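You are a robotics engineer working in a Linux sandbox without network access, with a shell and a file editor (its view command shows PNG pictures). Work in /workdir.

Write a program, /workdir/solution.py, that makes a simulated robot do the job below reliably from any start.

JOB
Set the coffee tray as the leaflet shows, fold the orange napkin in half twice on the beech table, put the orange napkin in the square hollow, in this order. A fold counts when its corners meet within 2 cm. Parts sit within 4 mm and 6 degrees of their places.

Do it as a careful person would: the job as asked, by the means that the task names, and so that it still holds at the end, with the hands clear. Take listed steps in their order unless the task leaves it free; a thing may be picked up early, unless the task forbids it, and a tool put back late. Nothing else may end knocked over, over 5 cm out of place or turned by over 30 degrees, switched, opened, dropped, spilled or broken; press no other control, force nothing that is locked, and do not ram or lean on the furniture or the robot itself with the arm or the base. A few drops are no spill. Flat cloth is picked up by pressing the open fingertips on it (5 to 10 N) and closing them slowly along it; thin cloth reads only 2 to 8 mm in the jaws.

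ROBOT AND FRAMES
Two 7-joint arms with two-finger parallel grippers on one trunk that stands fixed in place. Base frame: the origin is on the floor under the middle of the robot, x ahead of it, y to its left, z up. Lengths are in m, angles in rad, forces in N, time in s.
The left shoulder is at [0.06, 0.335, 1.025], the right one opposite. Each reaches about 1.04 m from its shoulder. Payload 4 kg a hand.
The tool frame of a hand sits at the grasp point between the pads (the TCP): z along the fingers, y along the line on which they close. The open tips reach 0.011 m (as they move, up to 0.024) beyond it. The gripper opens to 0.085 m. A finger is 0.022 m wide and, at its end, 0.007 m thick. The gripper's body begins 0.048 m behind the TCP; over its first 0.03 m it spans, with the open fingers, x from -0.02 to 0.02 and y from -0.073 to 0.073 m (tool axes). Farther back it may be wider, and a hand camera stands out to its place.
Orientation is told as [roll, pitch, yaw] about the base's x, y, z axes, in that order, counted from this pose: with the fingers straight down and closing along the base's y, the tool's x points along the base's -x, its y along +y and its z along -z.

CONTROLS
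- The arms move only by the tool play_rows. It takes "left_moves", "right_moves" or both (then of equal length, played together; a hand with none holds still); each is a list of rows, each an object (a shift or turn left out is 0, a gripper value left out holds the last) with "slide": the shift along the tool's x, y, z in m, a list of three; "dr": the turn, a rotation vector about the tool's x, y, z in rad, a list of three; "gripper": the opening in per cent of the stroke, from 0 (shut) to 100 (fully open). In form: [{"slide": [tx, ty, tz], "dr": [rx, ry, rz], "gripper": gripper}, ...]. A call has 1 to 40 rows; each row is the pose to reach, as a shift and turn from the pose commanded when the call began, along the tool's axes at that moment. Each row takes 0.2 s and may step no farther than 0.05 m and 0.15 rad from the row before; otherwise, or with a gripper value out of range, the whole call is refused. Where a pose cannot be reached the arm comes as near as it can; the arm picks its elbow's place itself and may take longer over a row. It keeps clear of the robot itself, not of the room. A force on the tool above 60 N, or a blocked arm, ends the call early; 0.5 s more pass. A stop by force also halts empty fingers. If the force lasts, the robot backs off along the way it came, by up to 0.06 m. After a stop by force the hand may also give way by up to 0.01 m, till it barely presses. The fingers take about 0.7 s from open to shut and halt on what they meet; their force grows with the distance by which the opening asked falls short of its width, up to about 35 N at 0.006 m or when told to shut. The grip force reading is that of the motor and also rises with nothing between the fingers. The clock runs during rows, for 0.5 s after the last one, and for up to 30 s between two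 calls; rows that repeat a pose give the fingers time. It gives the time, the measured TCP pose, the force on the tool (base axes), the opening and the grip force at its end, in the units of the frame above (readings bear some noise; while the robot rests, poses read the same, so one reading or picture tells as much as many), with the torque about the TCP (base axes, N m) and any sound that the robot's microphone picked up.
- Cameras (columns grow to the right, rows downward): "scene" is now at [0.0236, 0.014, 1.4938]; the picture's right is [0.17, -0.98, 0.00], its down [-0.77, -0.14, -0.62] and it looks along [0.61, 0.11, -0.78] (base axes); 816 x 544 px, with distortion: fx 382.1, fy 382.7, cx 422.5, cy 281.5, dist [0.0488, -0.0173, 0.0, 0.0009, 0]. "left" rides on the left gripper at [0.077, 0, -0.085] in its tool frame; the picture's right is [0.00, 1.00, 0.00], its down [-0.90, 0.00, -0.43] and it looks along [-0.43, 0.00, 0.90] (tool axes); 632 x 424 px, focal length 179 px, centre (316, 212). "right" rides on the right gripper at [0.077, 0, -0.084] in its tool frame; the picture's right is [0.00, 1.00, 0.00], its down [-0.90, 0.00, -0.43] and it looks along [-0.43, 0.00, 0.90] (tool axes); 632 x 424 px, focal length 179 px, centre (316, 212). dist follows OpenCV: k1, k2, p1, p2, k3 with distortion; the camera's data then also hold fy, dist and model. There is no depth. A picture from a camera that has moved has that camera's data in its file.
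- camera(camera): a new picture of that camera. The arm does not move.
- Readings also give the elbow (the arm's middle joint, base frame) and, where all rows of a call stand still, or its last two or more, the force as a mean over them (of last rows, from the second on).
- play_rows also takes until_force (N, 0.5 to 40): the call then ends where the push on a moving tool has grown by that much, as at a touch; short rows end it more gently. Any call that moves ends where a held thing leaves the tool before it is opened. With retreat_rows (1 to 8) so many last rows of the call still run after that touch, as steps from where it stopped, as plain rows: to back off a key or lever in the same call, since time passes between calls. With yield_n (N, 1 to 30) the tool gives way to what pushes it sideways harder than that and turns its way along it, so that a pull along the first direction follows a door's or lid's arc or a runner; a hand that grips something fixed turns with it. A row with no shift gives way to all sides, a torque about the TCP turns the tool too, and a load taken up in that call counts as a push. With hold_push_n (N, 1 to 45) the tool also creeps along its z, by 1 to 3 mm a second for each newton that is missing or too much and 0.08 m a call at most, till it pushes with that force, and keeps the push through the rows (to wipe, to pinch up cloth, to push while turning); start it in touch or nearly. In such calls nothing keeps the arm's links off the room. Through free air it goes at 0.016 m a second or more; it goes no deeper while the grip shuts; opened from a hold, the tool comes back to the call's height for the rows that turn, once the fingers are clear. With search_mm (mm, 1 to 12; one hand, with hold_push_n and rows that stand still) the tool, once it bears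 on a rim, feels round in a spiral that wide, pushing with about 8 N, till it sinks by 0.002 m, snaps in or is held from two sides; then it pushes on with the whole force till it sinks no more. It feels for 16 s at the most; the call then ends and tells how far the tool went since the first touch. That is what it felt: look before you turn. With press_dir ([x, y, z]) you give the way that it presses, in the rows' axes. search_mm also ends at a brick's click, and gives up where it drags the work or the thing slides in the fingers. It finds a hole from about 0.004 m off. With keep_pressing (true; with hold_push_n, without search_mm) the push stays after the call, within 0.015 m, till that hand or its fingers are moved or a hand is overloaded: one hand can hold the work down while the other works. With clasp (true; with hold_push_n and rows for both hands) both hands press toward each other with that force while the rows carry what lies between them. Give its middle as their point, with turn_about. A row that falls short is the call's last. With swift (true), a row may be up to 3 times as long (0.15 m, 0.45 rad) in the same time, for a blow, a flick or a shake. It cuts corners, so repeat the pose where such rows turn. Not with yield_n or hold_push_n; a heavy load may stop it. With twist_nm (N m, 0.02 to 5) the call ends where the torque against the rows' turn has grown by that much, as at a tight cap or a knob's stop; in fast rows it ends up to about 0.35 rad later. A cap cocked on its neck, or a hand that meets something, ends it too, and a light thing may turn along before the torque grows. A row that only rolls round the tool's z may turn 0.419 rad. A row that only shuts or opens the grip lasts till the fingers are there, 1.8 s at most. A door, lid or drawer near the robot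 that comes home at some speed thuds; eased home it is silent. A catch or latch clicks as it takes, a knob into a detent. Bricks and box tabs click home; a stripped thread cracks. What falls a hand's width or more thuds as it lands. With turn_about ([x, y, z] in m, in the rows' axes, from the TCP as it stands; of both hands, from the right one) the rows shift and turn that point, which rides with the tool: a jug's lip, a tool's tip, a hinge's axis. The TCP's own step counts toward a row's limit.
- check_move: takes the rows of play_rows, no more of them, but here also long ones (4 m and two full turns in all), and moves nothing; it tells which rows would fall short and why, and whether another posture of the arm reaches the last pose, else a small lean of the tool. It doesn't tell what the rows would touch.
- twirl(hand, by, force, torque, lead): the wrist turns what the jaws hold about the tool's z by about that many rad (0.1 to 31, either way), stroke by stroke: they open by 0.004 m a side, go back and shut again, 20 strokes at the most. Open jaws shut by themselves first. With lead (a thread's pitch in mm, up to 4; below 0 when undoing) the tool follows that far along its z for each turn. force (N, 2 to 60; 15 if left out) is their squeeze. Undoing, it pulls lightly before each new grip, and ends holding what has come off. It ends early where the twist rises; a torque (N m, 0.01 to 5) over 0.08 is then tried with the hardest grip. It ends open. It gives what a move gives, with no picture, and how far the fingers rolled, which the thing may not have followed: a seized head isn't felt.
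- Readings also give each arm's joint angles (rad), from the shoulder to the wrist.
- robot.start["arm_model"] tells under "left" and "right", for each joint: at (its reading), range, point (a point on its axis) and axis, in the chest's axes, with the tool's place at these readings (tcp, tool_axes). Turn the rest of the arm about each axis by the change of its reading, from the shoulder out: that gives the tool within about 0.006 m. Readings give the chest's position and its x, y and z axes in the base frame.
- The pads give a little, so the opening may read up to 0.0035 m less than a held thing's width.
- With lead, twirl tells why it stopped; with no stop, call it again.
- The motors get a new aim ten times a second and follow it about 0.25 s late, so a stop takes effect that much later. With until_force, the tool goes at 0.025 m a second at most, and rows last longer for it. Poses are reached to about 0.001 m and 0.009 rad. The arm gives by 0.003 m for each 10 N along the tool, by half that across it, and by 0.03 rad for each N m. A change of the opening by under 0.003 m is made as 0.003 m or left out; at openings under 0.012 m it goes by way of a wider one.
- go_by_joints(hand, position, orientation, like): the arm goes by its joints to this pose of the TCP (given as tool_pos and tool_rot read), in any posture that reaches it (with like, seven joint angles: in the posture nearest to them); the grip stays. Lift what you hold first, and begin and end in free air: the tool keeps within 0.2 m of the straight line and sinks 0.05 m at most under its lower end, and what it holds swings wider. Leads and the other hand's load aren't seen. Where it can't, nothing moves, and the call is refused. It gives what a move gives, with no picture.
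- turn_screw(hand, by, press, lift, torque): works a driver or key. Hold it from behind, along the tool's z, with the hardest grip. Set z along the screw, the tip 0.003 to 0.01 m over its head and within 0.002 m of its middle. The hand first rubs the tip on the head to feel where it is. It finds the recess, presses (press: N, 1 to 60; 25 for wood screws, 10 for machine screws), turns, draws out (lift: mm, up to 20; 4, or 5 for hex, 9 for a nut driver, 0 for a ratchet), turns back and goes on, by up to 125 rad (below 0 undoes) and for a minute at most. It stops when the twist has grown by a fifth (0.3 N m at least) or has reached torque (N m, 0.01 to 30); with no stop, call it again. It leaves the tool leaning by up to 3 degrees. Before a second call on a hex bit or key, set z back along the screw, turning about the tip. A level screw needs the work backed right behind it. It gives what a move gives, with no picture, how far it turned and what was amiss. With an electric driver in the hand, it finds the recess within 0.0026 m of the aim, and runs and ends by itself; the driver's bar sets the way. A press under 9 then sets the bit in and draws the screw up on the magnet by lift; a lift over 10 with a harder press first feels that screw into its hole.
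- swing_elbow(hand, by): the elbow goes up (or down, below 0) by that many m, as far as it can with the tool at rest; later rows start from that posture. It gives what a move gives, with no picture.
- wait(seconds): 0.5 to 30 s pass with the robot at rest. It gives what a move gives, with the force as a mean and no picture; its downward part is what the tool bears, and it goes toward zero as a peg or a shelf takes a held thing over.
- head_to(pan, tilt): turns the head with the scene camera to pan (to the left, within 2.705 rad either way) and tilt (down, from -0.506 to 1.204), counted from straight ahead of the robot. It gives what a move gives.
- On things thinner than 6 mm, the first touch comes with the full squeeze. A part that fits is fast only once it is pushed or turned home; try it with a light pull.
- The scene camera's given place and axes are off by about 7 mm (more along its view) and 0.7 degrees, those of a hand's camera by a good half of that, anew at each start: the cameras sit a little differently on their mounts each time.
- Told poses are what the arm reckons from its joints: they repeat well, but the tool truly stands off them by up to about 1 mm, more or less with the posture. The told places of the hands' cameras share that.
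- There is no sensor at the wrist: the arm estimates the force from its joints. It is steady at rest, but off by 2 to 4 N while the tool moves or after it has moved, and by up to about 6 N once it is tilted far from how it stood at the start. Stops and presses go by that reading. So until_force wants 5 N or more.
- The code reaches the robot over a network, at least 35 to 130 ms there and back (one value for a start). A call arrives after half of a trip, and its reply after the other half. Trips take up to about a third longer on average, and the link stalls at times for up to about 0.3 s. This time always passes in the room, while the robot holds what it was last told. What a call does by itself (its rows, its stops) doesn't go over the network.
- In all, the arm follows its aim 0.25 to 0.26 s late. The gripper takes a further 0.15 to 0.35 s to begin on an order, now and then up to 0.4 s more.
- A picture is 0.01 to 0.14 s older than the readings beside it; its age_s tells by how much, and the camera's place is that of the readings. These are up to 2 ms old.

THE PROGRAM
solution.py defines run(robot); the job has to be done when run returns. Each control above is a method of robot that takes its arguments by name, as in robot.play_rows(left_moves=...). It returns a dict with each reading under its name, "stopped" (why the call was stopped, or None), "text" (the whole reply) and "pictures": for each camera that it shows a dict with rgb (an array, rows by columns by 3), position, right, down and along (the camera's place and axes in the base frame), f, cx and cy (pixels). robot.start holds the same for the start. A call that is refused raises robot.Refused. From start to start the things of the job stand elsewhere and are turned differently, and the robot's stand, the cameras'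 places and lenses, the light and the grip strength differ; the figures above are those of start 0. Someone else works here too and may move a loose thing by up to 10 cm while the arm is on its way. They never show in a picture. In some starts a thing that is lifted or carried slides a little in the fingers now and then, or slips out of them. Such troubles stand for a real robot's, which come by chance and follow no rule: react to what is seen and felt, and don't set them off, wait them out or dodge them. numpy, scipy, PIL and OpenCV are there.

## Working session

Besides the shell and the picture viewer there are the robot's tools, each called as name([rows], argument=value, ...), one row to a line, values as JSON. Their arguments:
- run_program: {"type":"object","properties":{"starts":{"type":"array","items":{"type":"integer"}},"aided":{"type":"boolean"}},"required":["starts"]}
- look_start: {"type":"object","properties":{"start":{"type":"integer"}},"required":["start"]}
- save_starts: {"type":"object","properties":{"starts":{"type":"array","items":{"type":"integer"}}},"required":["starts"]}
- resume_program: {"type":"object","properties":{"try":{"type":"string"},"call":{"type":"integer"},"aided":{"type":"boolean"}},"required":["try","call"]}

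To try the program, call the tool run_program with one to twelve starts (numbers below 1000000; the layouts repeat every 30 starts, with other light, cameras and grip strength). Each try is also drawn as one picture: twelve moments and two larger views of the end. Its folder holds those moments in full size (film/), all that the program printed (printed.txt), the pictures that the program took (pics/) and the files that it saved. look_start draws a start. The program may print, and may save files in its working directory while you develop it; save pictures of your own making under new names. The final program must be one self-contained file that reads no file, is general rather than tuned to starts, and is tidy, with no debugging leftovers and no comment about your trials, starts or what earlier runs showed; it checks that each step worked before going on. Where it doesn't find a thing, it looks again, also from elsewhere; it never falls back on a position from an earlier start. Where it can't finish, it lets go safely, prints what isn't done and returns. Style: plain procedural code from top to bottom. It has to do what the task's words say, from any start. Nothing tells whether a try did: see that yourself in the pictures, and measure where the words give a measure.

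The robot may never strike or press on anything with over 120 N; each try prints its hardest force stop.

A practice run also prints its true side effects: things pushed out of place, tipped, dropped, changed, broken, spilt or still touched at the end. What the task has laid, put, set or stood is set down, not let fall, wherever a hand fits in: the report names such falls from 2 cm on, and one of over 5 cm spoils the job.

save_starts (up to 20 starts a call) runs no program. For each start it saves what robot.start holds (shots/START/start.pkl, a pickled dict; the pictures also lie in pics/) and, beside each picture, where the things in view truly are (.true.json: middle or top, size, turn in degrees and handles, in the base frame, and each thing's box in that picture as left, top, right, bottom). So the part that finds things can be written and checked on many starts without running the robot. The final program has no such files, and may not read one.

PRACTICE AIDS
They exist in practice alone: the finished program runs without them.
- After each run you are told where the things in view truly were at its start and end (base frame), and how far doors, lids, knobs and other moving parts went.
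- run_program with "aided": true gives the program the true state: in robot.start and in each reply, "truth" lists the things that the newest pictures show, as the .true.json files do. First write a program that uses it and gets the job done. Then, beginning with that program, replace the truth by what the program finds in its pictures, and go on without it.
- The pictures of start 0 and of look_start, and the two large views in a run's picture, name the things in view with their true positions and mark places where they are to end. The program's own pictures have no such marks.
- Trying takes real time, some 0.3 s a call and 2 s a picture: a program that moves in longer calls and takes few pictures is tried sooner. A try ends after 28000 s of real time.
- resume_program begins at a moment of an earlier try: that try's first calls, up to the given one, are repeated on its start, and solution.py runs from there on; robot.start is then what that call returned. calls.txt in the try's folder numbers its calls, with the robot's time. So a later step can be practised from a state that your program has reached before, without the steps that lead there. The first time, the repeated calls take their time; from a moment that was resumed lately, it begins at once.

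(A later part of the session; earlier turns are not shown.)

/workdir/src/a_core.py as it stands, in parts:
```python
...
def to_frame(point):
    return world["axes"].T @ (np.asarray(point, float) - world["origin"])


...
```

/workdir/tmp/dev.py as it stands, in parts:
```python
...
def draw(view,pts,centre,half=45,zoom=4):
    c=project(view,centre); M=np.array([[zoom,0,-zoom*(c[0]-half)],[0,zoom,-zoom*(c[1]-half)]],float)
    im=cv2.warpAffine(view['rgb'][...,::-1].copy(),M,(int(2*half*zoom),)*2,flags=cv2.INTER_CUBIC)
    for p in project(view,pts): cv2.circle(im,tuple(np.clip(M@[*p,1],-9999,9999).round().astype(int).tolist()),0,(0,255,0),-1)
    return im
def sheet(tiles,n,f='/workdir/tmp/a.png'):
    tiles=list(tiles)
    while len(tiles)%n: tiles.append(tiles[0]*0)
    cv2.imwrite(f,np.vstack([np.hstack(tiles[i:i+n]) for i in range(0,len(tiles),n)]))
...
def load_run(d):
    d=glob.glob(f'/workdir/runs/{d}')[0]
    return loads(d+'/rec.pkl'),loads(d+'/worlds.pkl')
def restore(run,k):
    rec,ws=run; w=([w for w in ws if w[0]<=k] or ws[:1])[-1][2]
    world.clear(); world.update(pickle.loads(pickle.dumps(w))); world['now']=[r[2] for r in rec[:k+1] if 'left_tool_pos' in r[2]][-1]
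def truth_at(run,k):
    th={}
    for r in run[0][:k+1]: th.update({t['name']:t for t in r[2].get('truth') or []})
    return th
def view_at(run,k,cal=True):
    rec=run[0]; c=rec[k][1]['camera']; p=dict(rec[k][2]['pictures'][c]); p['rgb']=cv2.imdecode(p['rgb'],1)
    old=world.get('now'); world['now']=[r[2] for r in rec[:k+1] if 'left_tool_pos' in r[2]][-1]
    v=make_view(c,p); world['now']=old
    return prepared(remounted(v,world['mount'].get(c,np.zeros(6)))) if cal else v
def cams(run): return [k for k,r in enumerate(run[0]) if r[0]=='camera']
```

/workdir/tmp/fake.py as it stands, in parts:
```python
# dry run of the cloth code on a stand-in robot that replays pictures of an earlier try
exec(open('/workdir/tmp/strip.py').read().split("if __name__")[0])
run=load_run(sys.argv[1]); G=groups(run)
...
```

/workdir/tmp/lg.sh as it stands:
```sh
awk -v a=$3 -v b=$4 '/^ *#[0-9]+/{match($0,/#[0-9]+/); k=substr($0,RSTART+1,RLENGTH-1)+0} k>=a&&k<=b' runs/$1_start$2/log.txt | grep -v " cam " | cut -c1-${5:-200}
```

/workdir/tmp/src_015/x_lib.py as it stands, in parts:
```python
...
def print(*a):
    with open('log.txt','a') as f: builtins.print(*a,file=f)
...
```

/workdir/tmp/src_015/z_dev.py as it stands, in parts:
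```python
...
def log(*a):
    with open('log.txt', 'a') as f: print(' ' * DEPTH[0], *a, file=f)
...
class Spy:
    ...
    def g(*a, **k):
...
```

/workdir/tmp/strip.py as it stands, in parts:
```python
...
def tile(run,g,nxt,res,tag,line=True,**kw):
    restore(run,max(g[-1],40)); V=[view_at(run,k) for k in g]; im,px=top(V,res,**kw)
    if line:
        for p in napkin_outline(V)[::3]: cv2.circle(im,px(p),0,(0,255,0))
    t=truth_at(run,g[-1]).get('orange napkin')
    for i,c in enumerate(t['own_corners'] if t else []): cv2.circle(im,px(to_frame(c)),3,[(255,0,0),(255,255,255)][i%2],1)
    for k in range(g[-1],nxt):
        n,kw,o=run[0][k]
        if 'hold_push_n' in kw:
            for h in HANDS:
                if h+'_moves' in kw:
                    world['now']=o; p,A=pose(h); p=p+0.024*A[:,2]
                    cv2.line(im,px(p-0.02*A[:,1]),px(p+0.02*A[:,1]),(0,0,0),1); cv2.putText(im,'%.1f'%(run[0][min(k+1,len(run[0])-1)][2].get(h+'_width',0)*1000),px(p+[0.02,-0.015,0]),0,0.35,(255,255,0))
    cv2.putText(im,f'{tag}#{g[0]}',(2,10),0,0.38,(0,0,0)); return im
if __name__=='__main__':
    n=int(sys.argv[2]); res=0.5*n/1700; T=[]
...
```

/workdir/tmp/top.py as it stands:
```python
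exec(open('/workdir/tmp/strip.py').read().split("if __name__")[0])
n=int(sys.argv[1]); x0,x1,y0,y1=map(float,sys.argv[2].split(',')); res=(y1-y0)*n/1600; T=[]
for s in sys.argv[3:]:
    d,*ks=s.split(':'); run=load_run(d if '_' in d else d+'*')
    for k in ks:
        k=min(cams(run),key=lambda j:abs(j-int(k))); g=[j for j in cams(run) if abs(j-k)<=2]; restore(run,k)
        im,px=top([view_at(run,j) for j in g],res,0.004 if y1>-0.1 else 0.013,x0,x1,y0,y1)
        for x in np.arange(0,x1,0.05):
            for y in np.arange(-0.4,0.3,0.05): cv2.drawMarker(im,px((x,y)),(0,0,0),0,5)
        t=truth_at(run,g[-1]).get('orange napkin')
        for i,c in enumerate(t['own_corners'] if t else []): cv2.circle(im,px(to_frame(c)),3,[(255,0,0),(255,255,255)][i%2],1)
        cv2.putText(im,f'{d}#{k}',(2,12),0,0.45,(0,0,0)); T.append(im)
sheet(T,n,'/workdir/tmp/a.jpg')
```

View /workdir/tmp/a.jpg

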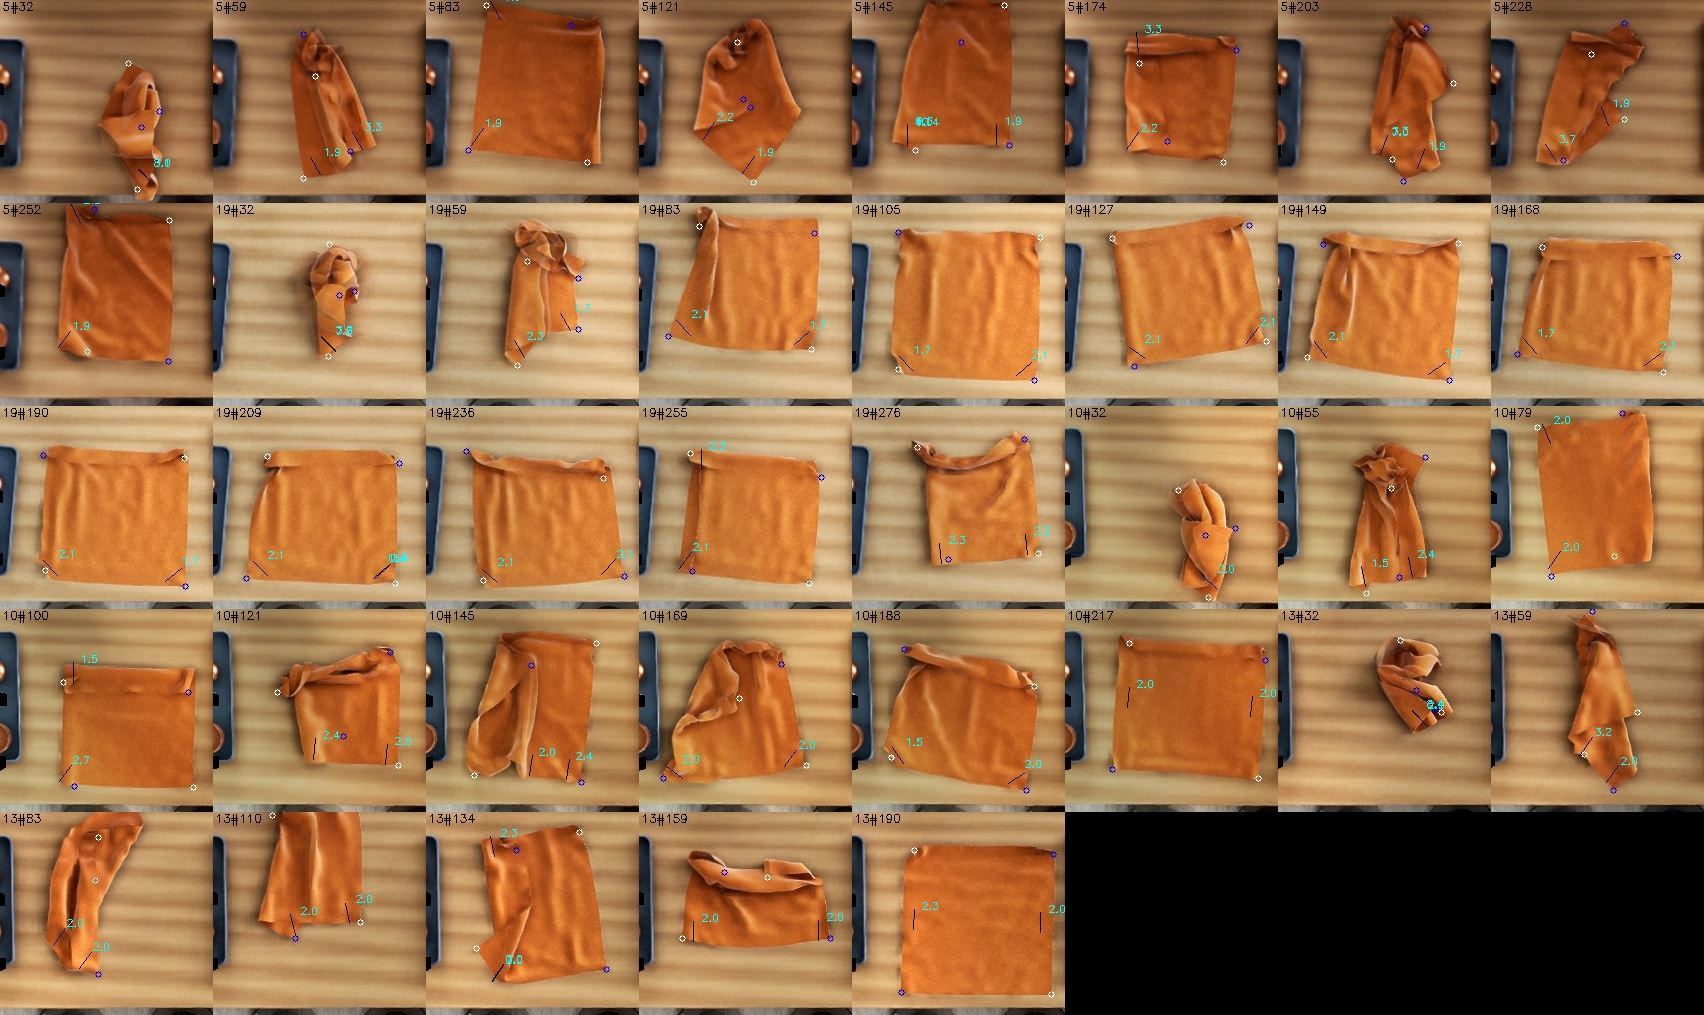

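```bash
cd /workdir; grep -h "ends" runs/034_start*/log.txt | awk '{printf "%.0f %.0f slip %.0f off %.0f | ", $2*1000,$3*1000,$4*1000,$5*1000; if (NR%2==0) print ""}'; sh tmp/lg.sh 034 8 146 153 170; sh tmp/lg.sh 034 13 204 210 170; sh tmp/lg.sh 034 1 155 172 170; python3 tmp/top.py 4 -0.03,0.18,-0.2,0.2 034_start0:146:167 034_start1:155:175 034_start14:190:211 034_start26:176:196 034_start10:231:251 034_start11:220:241 034_start8:146 034_start13:204 034_start6:194:214
```

```text
-130 -133 slip -3 off 16 | -130 -131 slip -1 off 16 | 
-157 -151 slip 6 off 20 | -157 -110 slip 18 off 20 | 
-151 -155 slip -4 off 21 | -151 -157 slip -6 off 21 | 
-143 -161 slip -15 off 12 | -143 -163 slip -19 off 12 | 
-151 -149 slip 1 off 24 | -151 -148 slip 3 off 24 | 
-145 -74 slip 12 off 23 | -145 -143 slip 1 off 23 | 
-155 -155 slip 0 off 17 | -155 -155 slip 0 off 17 | 
-136 -143 slip -7 off 26 | -136 -160 slip -22 off 26 | 
  RESULT fold1 [10, 144, 1] [-10, -13, 6] [2, -9, 0] [9, -295, 0] max 304 top 19 [122, 146, 300, 284, 999]
  #147 t260/1088  R7 [-30.8, -61.6, 119.9] R(h1.57 t0.90) F[-3, -1, -2] w39.9 
  #148 t269/1132 go_by_joints 
        J [ 0.7  1.  -0.9  1.7 -1.4 -1.5  2.3]
  > reach_under (right, 0.1340, 0.1000) 
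   #149 t271/1142  R7 [-46.9, 132.5, 2.3] R(h1.67 t1.07) F[-3, -2, 0] w54.9 
   #150 t273/1150  R7 [-15.3, 131.1, 22.8] R(h1.67 t1.35) F[-5, 0, -1] w54.9 
  < reach_under  None  
  #151 t274/1156  L4 [106.6, 129.1, 30.6] R(h-1.57 t0.30) F[-1, -2, 0] w1.8 
     TRUE napkin [[4, 143, 1], [-7, 129, 7], [22, -160, 1], [19, -151, 1]] 0.48 top 0.025 {}
  > clamp (right) 
   #152 t277/1166  R10 [-24.4, 131.9, 7.2] R(h1.66 t1.35) F[-4, -1, 2] w0.7 
      TRUE napkin [[3, 143, 0], [-7, 131, 3], [22, -160, 1], [19, -151, 1]] 0.48 top 0.024 {}
  < clamp  False  
 < fold_again  False  
 RESULT failed
 > draw_out () 
  #153 t282/1189  R25 [17.0, -677.1, 261.6] R(h0.01 t0.20) F[0, -1, -1] w39.9 
     TRUE napkin [[2, 144, 0], [-13, 131, 1], [22, -161, 1], [19, -151, 1]] 0.48 top 0.024 {}
  RESULT fold1 [6, 152, 1] [-5, 9, 0] [0, 5, 4] [-2, -288, 0] max 297 top 21 [112, 145, 294, 288, 999]
  #205 t378/1688  R7 [-30.3, -52.6, 118.9] R(h1.57 t0.90) F[0, 2, -4] w40.0 
  #206 t389/1757 go_by_joints 
        J [ 0.7  0.9 -0.8  2.  -1.4 -1.4  2.1]
  > reach_under (right, 0.1475, 0.1000) 
   #207 t391/1770  R7 [-47.8, 146.0, 0.4] R(h1.67 t1.07) F[0, 0, -4] w55.1 
   #208 t393/1782  R7 [-14.8, 144.6, 26.0] R(h1.67 t1.35) F[-1, 0, -5] w55.1 
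  < reach_under  None  
  > clamp (right) 
   #209 t396/1798  R10 [-24.6, 144.3, 7.6] R(h1.67 t1.35) F[-1, -1, -5] w0.9 
      TRUE napkin [[-1, 164, 0], [7, 154, 1], [3, -136, 1], [3, -131, 5]] 0.46 top 0.021 {}
  < clamp  False  
 < fold_again  False  
 RESULT failed
 > draw_out () 
  #210 t402/1833  R26 [12.3, -582.7, 258.1] R(h0.00 t0.20) F[-1, 1, 0] w40.0 
     TRUE napkin [[-1, 165, 0], [8, 152, 1], [3, -135, 1], [2, -129, 5]] 0.46 top 0.023 {}
  RESULT fold1 [-7, 137, 3] [-10, 0, -4] [-2, 1, 1] [16, -294, -2] max 294 top 23 [117, 142, 299, 296, 958]
  #156 t251/1040  R7 [-30.3, -56.7, 119.9] R(h1.57 t0.90) F[0, 0, -1] w39.9 
  #157 t260/1088 go_by_joints 
        J [ 0.7  0.9 -0.8  1.9 -1.4 -1.4  2.2]
  > reach_under (right, 0.1355, 0.1000) 
   #158 t262/1101  R7 [-48.2, 132.8, -0.2] R(h1.68 t1.07) F[0, 2, 0] w54.8 
   #159 t264/1111  R7 [-14.2, 133.4, 25.5] R(h1.67 t1.35) F[-2, 0, -1] w54.8 
  < reach_under  None  
  > clamp (right) 
   #160 t267/1128  R10 [-24.2, 132.9, 7.6] R(h1.67 t1.36) F[-1, 0, 3] w2.1 
      TRUE napkin [[9, -157, 1], [7, -156, 2], [-18, 135, 7], [-5, 137, 3]] 0.48 top 0.023 {}
  < clamp  True  
  #161 t274/1180  L31 [129.3, -87.9, 70.8] R(h1.20 t0.30) F[-4, 0, 0] w2.1 R31 [0.8, -112.5, 66.1] R(h-1.25 t0.62) F[5, 2, 0] w2.1 
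     TRUE napkin [[6, -153, 2], [5, -151, 3], [4, -111, 60], [14, -116, 51]] 0.24 top 0.063 {}
  ends -0.15650000000001674 -0.15050000000001695 0.005999999999999783 0.019500000000000017
  #164 t277/1200  L5 [135.2, -101.6, 52.7] R(h1.46 t0.30) F[-4, 0, 1] w2.1 R5 [-4.9, -131.0, 41.0] R(h-1.50 t0.95) F[4, 1, 1] w2.1 
     TRUE napkin [[6, -153, 2], [5, -151, 3], [1, -129, 36], [11, -135, 30]] 0.24 top 0.044 {}
  ends -0.15650000000001674 -0.11000000000001842 0.017999999999999784 0.019500000000000017
  #167 t280/1217  L3 [135.8, -99.2, 43.5] R(h1.59 t0.30) F[-3, 0, 2] w2.1 R3 [-6.5, -131.2, 27.3] R(h-1.57 t1.10) F[4, 1, 2] w2.1 
     TRUE napkin [[7, -152, 3], [5, -150, 4], [0, -130, 24], [11, -135, 18]] 0.24 top 0.035 {}
  #168 t280/1224  R2 [-7.2, -130.8, 29.8] R(h-1.57 t1.10) F[0, 0, 0] w14.1 
     TRUE napkin [[7, -152, 1], [5, -151, 3], [21, -158, 2], [13, -150, 8]] 0.24 top 0.035 {}
  #169 t282/1231  R4 [-62.8, -130.8, 50.2] R(h-1.57 t1.10) F[2, 0, -1] w14.1 
  #170 t283/1237  L2 [137.0, -97.6, 43.0] R(h1.59 t0.29) F[1, -1, 1] w19.9 
     TRUE napkin [[6, -152, 1], [4, -151, 3], [20, -159, 3], [11, -150, 7]] 0.24 top 0.030 {}
  #171 t284/1242  L2 [171.8, -97.2, 45.7] R(h1.59 t0.30) F[0, 0, 0] w19.9 
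  #172 t286/1245  L3 [171.9, -96.6, 105.7] R(h1.59 t0.29) F[2, -2, 0] w39.9 
 < fold_again  True None 
```

View /workdir/tmp/a.jpg

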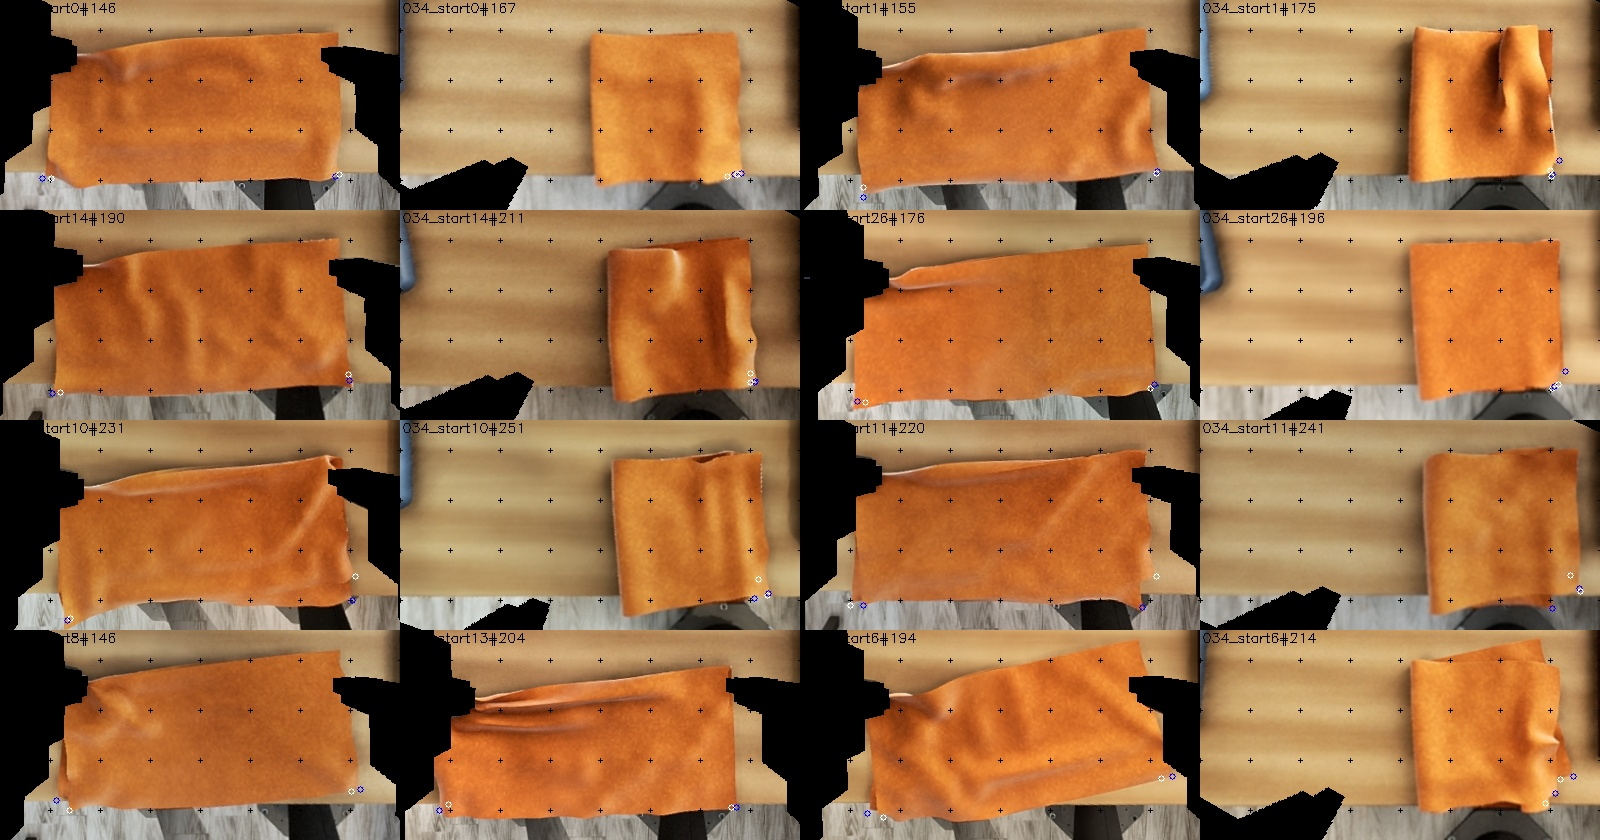

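```bash
cd /workdir; sh tmp/lg.sh 034 0 167 205 150 | grep -v '^ *[<>]' | sed 's/ F\[[^]]*\]//g'; sh tmp/lg.sh 034 26 196 215 150 | grep -v '^ *[<>]'| sed 's/ F\[[^]]*\]//g'; python3 tmp/top.py 4 0.04,0.27,-0.42,-0.18 034_start0:191:205 034_start1:199:213 034_start14:235:249 034_start26:220:234
```

```text
 RESULT fold2 [7, -141, 9] [-3, 14, 0] [0, 3, 2] [-1, 4, -8] max 14 top 21 [147, 146, 146, 147, 963]
   #168 t303/1377  R27 [-48.0, -127.0, 0.0] R(h1.67 t1.07) w55.0 
   #169 t305/1381  R7 [-14.9, -126.7, 25.1] R(h1.67 t1.35) w55.0 
  #170 t306/1383  L5 [69.4, -65.7, 58.7] R(h0.02 t0.00) w85.1 
  #171 t308/1387  L3 [69.0, -65.7, 19.4] R(h0.02 t0.00) w85.1 
  #172 t310/1400  L9 [45.9, -69.9, 13.0] R(h-0.03 t0.01) w85.8 MISS7 
     TRUE napkin [[-19, -143, 8], [-21, -128, 4], [-21, -134, 2], [-20, -137, 1]] 0.25 top 0.019 {}
  #173 t311/1408  L3 [42.9, -70.1, 59.6] R(h-0.03 t0.00) w85.1 MISS5 
     TRUE napkin [[-23, -143, 5], [-25, -129, 2], [-24, -133, 1], [-23, -136, 0]] 0.25 top 0.013 {}
   #174 t314/1425  R10 [-24.3, -127.1, 7.9] R(h1.67 t1.35) w2.9 
      TRUE napkin [[-23, -144, 8], [-26, -131, 8], [-24, -133, 7], [-23, -135, 7]] 0.26 top 0.012 {}
   #175 t319/1459  L21 [-55.2, -3.7, -3.9] R(h0.73 t1.40) w55.0 
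   #176 t321/1474  L8 [-16.0, -4.9, 24.0] R(h0.83 t1.41) w55.0 
   #177 t325/1505  L10 [-24.2, -2.6, 8.1] R(h0.83 t1.42) w3.5 
  #178 t326/1531  L6 [26.0, -4.2, 80.9] R(h1.03 t0.92) w3.5 R6 [25.2, -126.7, 77.2] R(h1.64 t0.90) w2.9 
     TRUE napkin [[27, -143, 77], [24, -131, 78], [25, -132, 77], [26, -134, 76]] 0.2 top 0.082 {}
  #183 t331/1584  L7 [93.3, -2.4, 186.9] R(h1.09 t0.93) w3.5 R7 [93.1, -126.8, 181.2] R(h1.65 t0.75) w2.9 
     TRUE napkin [[95, -143, 181], [93, -131, 182], [93, -132, 181], [93, -134, 180]] 0.09 top 0.187 {}
  #184 t336/1641  L23 [103.4, -232.9, 42.9] R(h1.09 t0.93) w3.5 R23 [96.6, -357.2, 39.4] R(h1.64 t0.76) w2.9 
     TRUE napkin [[98, -374, 39], [96, -361, 40], [97, -363, 39], [97, -365, 38]] 0.24 top 0.043 {}
  #185 t338/1653  L2 [102.8, -232.7, 44.6] R(h1.09 t0.92) w14.4 R2 [96.7, -357.2, 41.5] R(h1.64 t0.76) w14.1 
     TRUE napkin [[98, -369, 43], [92, -359, 39], [93, -361, 37], [93, -363, 37]] 0.24 top 0.045 {}
  #186 t339/1661  L4 [68.9, -202.3, 71.4] R(h1.09 t0.92) w14.4 R4 [51.0, -362.3, 74.8] R(h1.64 t0.76) w14.1 
     TRUE napkin [[86, -370, 17], [84, -363, 11], [85, -364, 10], [84, -366, 9]] 0.26 top 0.021 {}
  #187 t342/1665  L5 [115.1, -139.5, 203.4] R(h1.49 t0.43) w14.4 R5 [103.3, -431.1, 201.1] R(h1.58 t0.20) w14.1 
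  #188 t346/1670  L16 [11.7, 360.8, 261.8] R(h-0.00 t0.20) w14.4 
  #189 t349/1674  R10 [101.7, -317.7, 155.4] R(h0.28 t0.10) w85.1 
  RESULT put [86, -370, 17] [-2, 7, -6] [1, 2, 1] [-2, 4, -8] max 9 top 21 [149, 146, 150, 150, 965]
  #192 t351/1678  R3 [127.6, -313.9, 66.7] R(h-0.01 t0.00) w85.1 
  #193 t353/1686  R6 [83.3, -314.0, 27.6] R(h0.01 t0.01) w85.1 
     TRUE napkin [[72, -369, 17], [80, -366, 11], [84, -365, 10], [83, -366, 9]] 0.26 top 0.025 {}
  #194 t355/1695  R5 [84.3, -313.7, 21.6] R(h0.01 t0.01) w85.1 MISS6 
     TRUE napkin [[72, -369, 9], [80, -366, 9], [84, -364, 9], [84, -366, 8]] 0.26 top 0.024 {}
  #195 t356/1702  R3 [83.5, -313.7, 70.2] R(h0.01 t0.01) w85.1 
     TRUE napkin [[71, -366, 15], [79, -366, 9], [84, -365, 10], [84, -366, 9]] 0.26 top 0.024 {}
  #196 t358/1704  R3 [102.2, -317.7, 155.6] R(h0.28 t0.10) w85.1 
  RESULT stroked [71, -366, 15] [8, 0, -6] [0, 1, 1] [13, 0, -6] max 14 top 24 [150, 157, 150, 150, 959]
  #199 t360/1709  R4 [123.0, -297.2, 66.7] R(h-0.05 t0.01) w85.1 
  #200 t361/1711  R3 [124.3, -296.6, 27.4] R(h-0.04 t0.00) w85.1 
  #201 t363/1721  R7 [124.4, -301.8, 21.4] R(h0.04 t0.01) w85.8 MISS6 
     TRUE napkin [[77, -375, 17], [85, -374, 10], [90, -373, 10], [89, -374, 9]] 0.26 top 0.026 {}
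  #202 t365/1727  R3 [123.7, -302.2, 68.9] R(h0.04 t0.01) w85.1 
     TRUE napkin [[77, -376, 15], [84, -375, 9], [90, -373, 10], [89, -375, 9]] 0.26 top 0.024 {}
  #203 t366/1730  R3 [101.7, -318.8, 156.0] R(h0.29 t0.10) w85.1 
  RESULT end [77, -376, 15] [7, 1, -6] [1, 2, 1] [12, 1, -6] max 14 top 24 [150, 156, 148, 149, 974]
 RESULT fold2 [6, -158, 3] [13, -7, -2] [-2, 2, 2] [-2, 4, -2] max 21 top 23 [153, 146, 142, 149, 962]
   #197 t368/1658  R27 [-47.5, -151.2, 0.2] R(h1.68 t1.07) w55.0 
   #198 t370/1660  R7 [-15.4, -151.7, 24.4] R(h1.66 t1.35) w55.0 
  #199 t372/1661  L4 [68.5, -86.6, 59.3] R(h0.06 t0.01) w85.1 
  #200 t373/1665  L3 [66.9, -85.5, 18.5] R(h0.04 t0.00) w84.8 
  #201 t376/1679  L10 [43.7, -93.2, 14.0] R(h-0.06 t0.01) w85.1 MISS5 
     TRUE napkin [[-12, -167, -1], [-27, -152, 1], [-23, -154, -1], [-23, -160, 0]] 0.25 top 0.031 {}
  #202 t377/1686  L3 [41.8, -93.3, 60.9] R(h-0.06 t0.00) w85.1 
     TRUE napkin [[-12, -167, -1], [-27, -153, 1], [-23, -154, -1], [-25, -161, 0]] 0.25 top 0.024 {}
   #203 t379/1703  R10 [-24.7, -152.0, 7.3] R(h1.66 t1.36) w3.2 
      TRUE napkin [[-13, -167, 5], [-28, -152, 8], [-24, -153, 6], [-26, -160, 8]] 0.25 top 0.024 {}
   #204 t384/1735  L21 [-55.5, -29.0, -4.0] R(h0.73 t1.40) w54.7 
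   #205 t386/1753  L8 [-16.2, -31.2, 24.5] R(h0.83 t1.40) w54.7 
   #206 t389/1774  L10 [-25.0, -28.2, 7.8] R(h0.83 t1.41) w2.6 
  #207 t390/1790  L5 [24.6, -28.6, 78.7] R(h0.97 t1.04) w2.6 R5 [24.7, -151.6, 76.4] R(h1.65 t0.90) w3.2 
     TRUE napkin [[34, -166, 70], [22, -151, 79], [25, -152, 76], [25, -159, 78]] 0.2 top 0.084 {}
  #212 t395/1834  L7 [93.3, -27.5, 186.2] R(h1.09 t0.92) w2.6 R7 [93.2, -151.6, 180.0] R(h1.65 t0.75) w3.2 
     TRUE napkin [[101, -167, 172], [91, -151, 184], [93, -152, 179], [93, -159, 182]] 0.09 top 0.184 {}
  #213 t400/1895  L23 [102.2, -240.7, 43.6] R(h1.09 t0.93) w2.6 R23 [94.2, -363.7, 39.7] R(h1.64 t0.75) w3.2 
     TRUE napkin [[102, -379, 31], [91, -363, 43], [94, -364, 39], [94, -372, 41]] 0.24 top 0.044 {}
  #214 t402/1907  L2 [101.9, -240.4, 45.3] R(h1.09 t0.92) w14.4 R2 [94.5, -364.3, 42.1] R(h1.64 t0.75) w14.1 
     TRUE napkin [[100, -378, 30], [89, -361, 42], [91, -363, 39], [93, -369, 40]] 0.25 top 0.047 {}
  #215 t403/1915  L4 [68.3, -209.7, 72.7] R(h1.09 t0.93) w14.4 R4 [48.9, -369.1, 75.0] R(h1.64 t0.75) w14.1 
     TRUE napkin [[94, -379, 9], [76, -363, 10], [78, -364, 9], [84, -369, 10]] 0.27 top 0.035 {}
```

View /workdir/tmp/a.jpg

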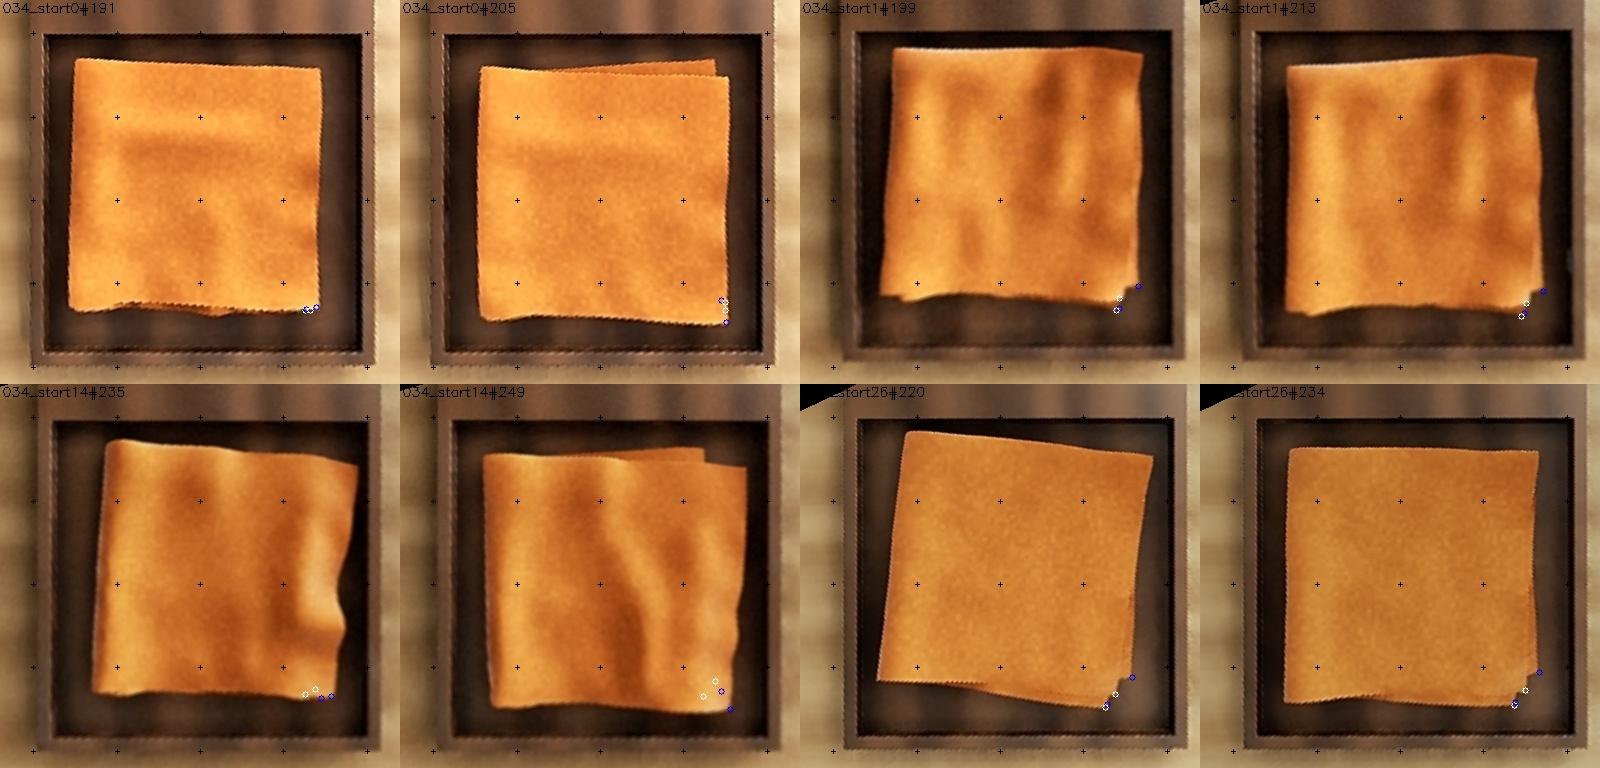

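```bash
cd /workdir; python3 - <<'E'
import re,glob,numpy as np
for d in sorted(glob.glob('runs/034_start*')):
    L=open(d+'/log.txt').read().split('\n'); T=None; out=[]
    for l in L:
        if 'TRUE napkin' in l: T=np.array(eval(l[l.index('[['):l.index(']]')+2]))
        if '> smooth_corners' in l: out.append('SMOOTH')
        if '> lift_by' in l: out.append('L')
        if '> turn_over' in l: out.append('T')
        if '< near_corners' in l and 'left:' in l:
            c=[np.array(eval(x))*1000 for x in re.findall(r':(\[[^]]*\])',l)]; b=np.array(eval(re.findall(r'(\[[^]]*\])',l)[2]))*1000
            e=[np.linalg.norm(T-x,axis=1).min() for x in c]
            out.append('%d[%d/%d %d/%d]'%(np.linalg.norm(c[0]-c[1]),b[3],e[0],b[0],e[1]))
    print(d[9:],*out)
E
sh tmp/lg.sh 034 19 83 104 150 | grep -v '^ *[<>]' | sed 's/ F\[[^]]*\]//g'; grep -n "BLUE_TRAY_SIZE =\|SQUARE_MIDDLE =\|TINTS = " -A3 src/b_things.py | head -30; grep -n "def tinted" -A32 src/b_things.py;  grep -n "def table_grid" -A4 src/b_things.py
```

```text
start0 L L L 290[3/1 3/2] T 288[7/3 9/3] SMOOTH 289[11/5 8/3] L L
start1 L L 294[5/3 5/4] T 299[5/9 4/1] SMOOTH 302[5/4 4/1] T 294[4/3 2/2] SMOOTH 294[3/2 2/2] L L
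start10 L L L L L L 282[11/18 4/5] T 282[17/26 5/2] T 285[5/13 4/3] SMOOTH 290[6/13 2/3]
start11 L L L L 288[3/3 7/7] T 293[3/7 3/6] T 288[2/4 3/3] SMOOTH 293[3/2 3/2]
start13 L L L L L L 294[3/3 2/4] SMOOTH 297[1/1 3/4] L 291[14/13 5/7] T 290[3/4 3/3] T
start14 L L L 288[2/6 7/6] T 293[3/3 8/8] T 290[5/12 3/3] T 291[5/6 4/16] SMOOTH 292[5/5 6/14]
start19 L L 284[5/4 5/15] T 279[16/27 5/2] T 276[3/14 3/8] T 282[6/19 1/6] T 289[4/4 2/4] T 289[18/30 1/5] T 291[2/8 1/3] T 288[16/28 1/7] T L L
start22 L L 292[6/2 3/3] SMOOTH 291[5/2 2/3] 288[3/4 2/3] T 291[13/15 4/10] T 291[1/4 2/4] SMOOTH 297[2/4 3/5] L L
start26 L L L L L 292[2/3 4/7] SMOOTH 295[1/2 5/6]
start5 L L L L L L L L L
start6 L L 293[3/3 1/3] T L 293[6/6 4/5] T 281[6/9 2/3] T 287[3/6 4/1] SMOOTH 284[5/14 2/1]
start8 L L L 289[6/3 2/2] T 287[3/7 3/1] SMOOTH 290[2/6 3/0] L L L L L L
   #86 t149/594  L13 [136.3, 153.8, 98.2] R(h-0.86 t0.30) w36.3 R13 [116.2, -99.2, 99.8] R(h0.69 t0.30) w35.7 
   #87 t150/597  L3 [136.8, 154.4, 30.2] R(h-0.86 t0.30) w36.3 R3 [115.7, -98.8, 29.5] R(h0.68 t0.30) w35.7 
      TRUE napkin [[331, -115, 2], [345, 112, 11], [126, 173, 1], [100, -112, 8]] 0.78 top 0.043 {}
   #88 t161/639  L8 [139.4, 148.6, 27.1] R(h-0.86 t0.31) w2.1 MISS7 R8 [117.9, -96.0, 26.7] R(h0.69 t0.30) w1.7 MISS5 
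      TRUE napkin [[323, -121, 2], [350, 119, 4], [127, 163, 0], [99, -108, 5]] 0.72 top 0.041 {}
   #89 t163/648  L6 [138.4, 149.2, 40.1] R(h-0.86 t0.31) w2.1 MISS5 R6 [116.1, -94.5, 39.5] R(h0.69 t0.30) w1.7 MISS6 
      TRUE napkin [[321, -121, 2], [350, 119, 1], [126, 164, 13], [97, -106, 17]] 0.71 top 0.038 {}
   #90 t164/653  L2 [137.8, 148.5, 119.8] R(h-0.86 t0.30) w2.1 R2 [116.0, -94.8, 119.4] R(h0.68 t0.30) w1.7 
      TRUE napkin [[286, -118, 2], [351, 124, 1], [125, 163, 93], [97, -106, 97]] 0.67 top 0.106 {}
   #91 t167/675  L13 [49.7, 127.3, 345.7] R(h-1.57 t0.30) w2.1 R13 [50.0, -120.3, 345.9] R(h1.57 t0.31) w1.7 
      TRUE napkin [[84, -129, 65], [74, 139, 82], [51, 145, 317], [43, -140, 318]] 0.13 top 0.332 {}
   #92 t170/692  L11 [-69.7, 128.7, 147.5] R(h-1.57 t0.30) w2.1 R11 [-70.1, -121.8, 147.2] R(h1.57 t0.30) w1.7 
      TRUE napkin [[-40, -129, -134], [-67, 142, -117], [-69, 148, 119], [-77, -140, 118]] 0.11 top 0.134 {}
   #93 t172/710  L8 [199.8, 127.7, 144.8] R(h-1.57 t0.30) w2.1 R8 [199.3, -120.5, 144.3] R(h1.57 t0.30) w1.7 
      TRUE napkin [[0, -126, 1], [26, 139, 25], [201, 147, 117], [192, -139, 116]] 0.68 top 0.131 {}
      TRUE napkin [[10, -128, 1], [33, 138, 25], [201, 147, 117], [192, -139, 116]] 0.67 top 0.131 {}
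   #96 t175/723  L1 [224.5, 128.2, 146.6] R(h-1.58 t0.30) w2.1 R1 [225.0, -120.5, 146.6] R(h1.57 t0.30) w1.7 
      TRUE napkin [[39, -130, 1], [59, 137, 25], [226, 147, 118], [218, -139, 118]] 0.66 top 0.133 {}
   #99 t178/739  L4 [275.5, 127.9, 33.3] R(h-1.57 t0.30) w2.1 R4 [274.3, -121.0, 33.6] R(h1.58 t0.31) w1.7 
      TRUE napkin [[39, -130, 1], [63, 138, 25], [276, 147, 5], [268, -139, 5]] 0.81 top 0.025 {}
   #100 t180/751  L2 [274.8, 125.9, 32.6] R(h-1.57 t0.30) w19.5 R2 [272.6, -118.9, 31.3] R(h1.58 t0.32) w19.5 
      TRUE napkin [[39, -130, 1], [64, 138, 25], [276, 142, 21], [269, -134, 5]] 0.8 top 0.027 {}
   #101 t182/759  L3 [332.9, 134.5, 33.3] R(h-1.61 t0.34) w19.5 MISS8 R3 [330.7, -127.7, 39.6] R(h1.64 t0.42) w19.5 MISS8 
      TRUE napkin [[40, -130, 1], [63, 138, 24], [335, 139, 5], [307, -138, 27]] 0.93 top 0.028 {}
   #102 t184/764  L3 [333.0, 134.8, 93.9] R(h-1.61 t0.34) w39.9 R3 [331.1, -127.6, 98.4] R(h1.64 t0.42) w40.3 
      TRUE napkin [[40, -130, 1], [63, 138, 24], [334, 140, 6], [322, -141, 6]] 0.94 top 0.024 {}
 #103 t187/768  L8 [149.5, 202.2, 216.4] R(h-1.57 t0.35) w39.7 R8 [150.2, -194.8, 216.8] R(h1.57 t0.35) w40.3 
7:BLUE_TRAY_SIZE = np.array([0.25, 0.26])
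8-TRAY_SIZE = np.array([0.3, 0.204])
9-TRAY_TOP = 0.016
10-HOLLOW_FLOOR = 0.008
11:SQUARE_MIDDLE = np.array([-0.048, 0.0, HOLLOW_FLOOR])
12-SQUARE_SIZE = np.array([0.188, 0.188])
13-# x, y and radius of the round hollows, in the coffee tray's frame.
14-HOLLOWS = {"holder": (0.0984, 0.066, 0.019), "tumbler": (0.0984, 0.004, 0.023), "dish": (0.0984, -0.0625, 0.027)}
--
17:TINTS = {"holder": ((0.35, 0.0, -1.5), (1.9, 0.75, 0.1)), "cup": ((-0.28, -0.4, -2.2), (-0.04, -0.07, 0.5)),
18-         "dome": ((0.14, -0.02, -0.55), (0.75, 0.45, 0.35)), "tumbler": ((-2.0, -0.5, -1.6), (-0.5, 0.3, 0.1)),
19-         "dish": ((0.05, 0.45, -1.5), (0.85, 1.9, 0.25)), "sweet": ((-0.08, -0.52, -0.5), (0.33, -0.17, 0.5)),
20-         "lid": ((-0.1, 0.33, -0.5), (0.24, 1.1, 0.4)), "blue tray": ((-0.65, -0.75, -1.6), (-0.24, -0.35, -0.1)),
70:def tinted(view, name, points):
71-    """At each point: whether the view shows the thing's tint there, and whether it shows the point at all."""
72-    low, high = np.array(TINTS[name]) + world["table tint"][view["camera"]]
73-    pixels = project(view, points)
74-    seen = sample(view["free"], pixels)
75-    return seen * sample(cv2.inRange(view["tint"], low, high), pixels) / 255, seen
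76-
77-
78-def tint_map(views, name, points):
79-    """The share of the views that show the thing's tint at each point; steep views count most."""
80-    hits, total = 0.0, 1e-3
81-    for view in views:
82-        weight = unit(view["position"] - points)[..., 2] ** 4
83-        hit, seen = tinted(view, name, points)
84-        hits, total = hits + weight * hit, total + weight * seen
85-    return hits / total
86-
87-
88-def best_rectangle(evidence, points, size, angles, allowed=True):
89-    """The place of the rectangle that has most evidence inside and least around it, and its score."""
90-    step = points[1, 0, 0] - points[0, 0, 0]
91-    span = np.arange(-(half := int(np.linalg.norm(size) / 2 / step) + 6), half + 1) * step
92-    best = (-np.inf, None)
93-    for angle in angles:
94-        gap = outside_by((np.zeros(3), turn(angle * UP)), size, grid(span, span, [0.0])[:, :, 0]) / step
95-        inner, outer = (gap < 0) * (1 + 4.0 * (gap > -6)), 1.0 * ((gap > 0) & (gap < 6))
96-        scores = cv2.filter2D(evidence.astype(np.float32), -1, inner / inner.sum() - outer / outer.sum(),
97-                              borderType=cv2.BORDER_CONSTANT) * allowed
98-        if scores.max() > best[0]:
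99-            best = scores.max(), (at_height(points.reshape(-1, 3)[scores.argmax()], 0), turn(angle * UP))
100-    return best[::-1]
101-
102-
103:def table_grid(step, z):
104-    return grid(np.arange(-0.04, 0.5, step), np.arange(-0.62, 0.62, step), [z])[:, :, 0]
105-
106-
107-def set_frame(table, views=()):
```

```bash
cd /workdir; cat > tmp/cz.py <<'E'
exec(open('/workdir/tmp/strip.py').read().split("if __name__")[0])
T=[]
for s in sys.argv[2:]:
    d,*ks=s.split(':'); run=load_run(f'{sys.argv[1]}_start{d}')
    for k in ks:
        side=-1 if k[-1]=='r' else 1; k=int(k.rstrip('r'))
        k=min(cams(run),key=lambda j:abs(j-k)); g=[j for j in cams(run) if abs(j-k)<=2]; restore(run,k)
        C=np.array([to_frame(c) for c in truth_at(run,g[-1])['orange napkin']['own_corners']]); c=C[np.argmin(C[:,0]-side*C[:,1])]
        for j in g:
            v=view_at(run,j); im=draw(v,c[None],c+[0.02,-0.02*side,0],33,3); cv2.putText(im,f'{d}#{j} z{c[2]*1000:.0f}',(2,12),0,0.45,(0,0,0)); T.append(im)
sheet(T,8,'/workdir/tmp/a.jpg')
E
python3 tmp/cz.py 034 10:169:188:210:217 14:176r 6:172:180 19:105:127:149:190:236 && echo ok
```

```text
ok
```

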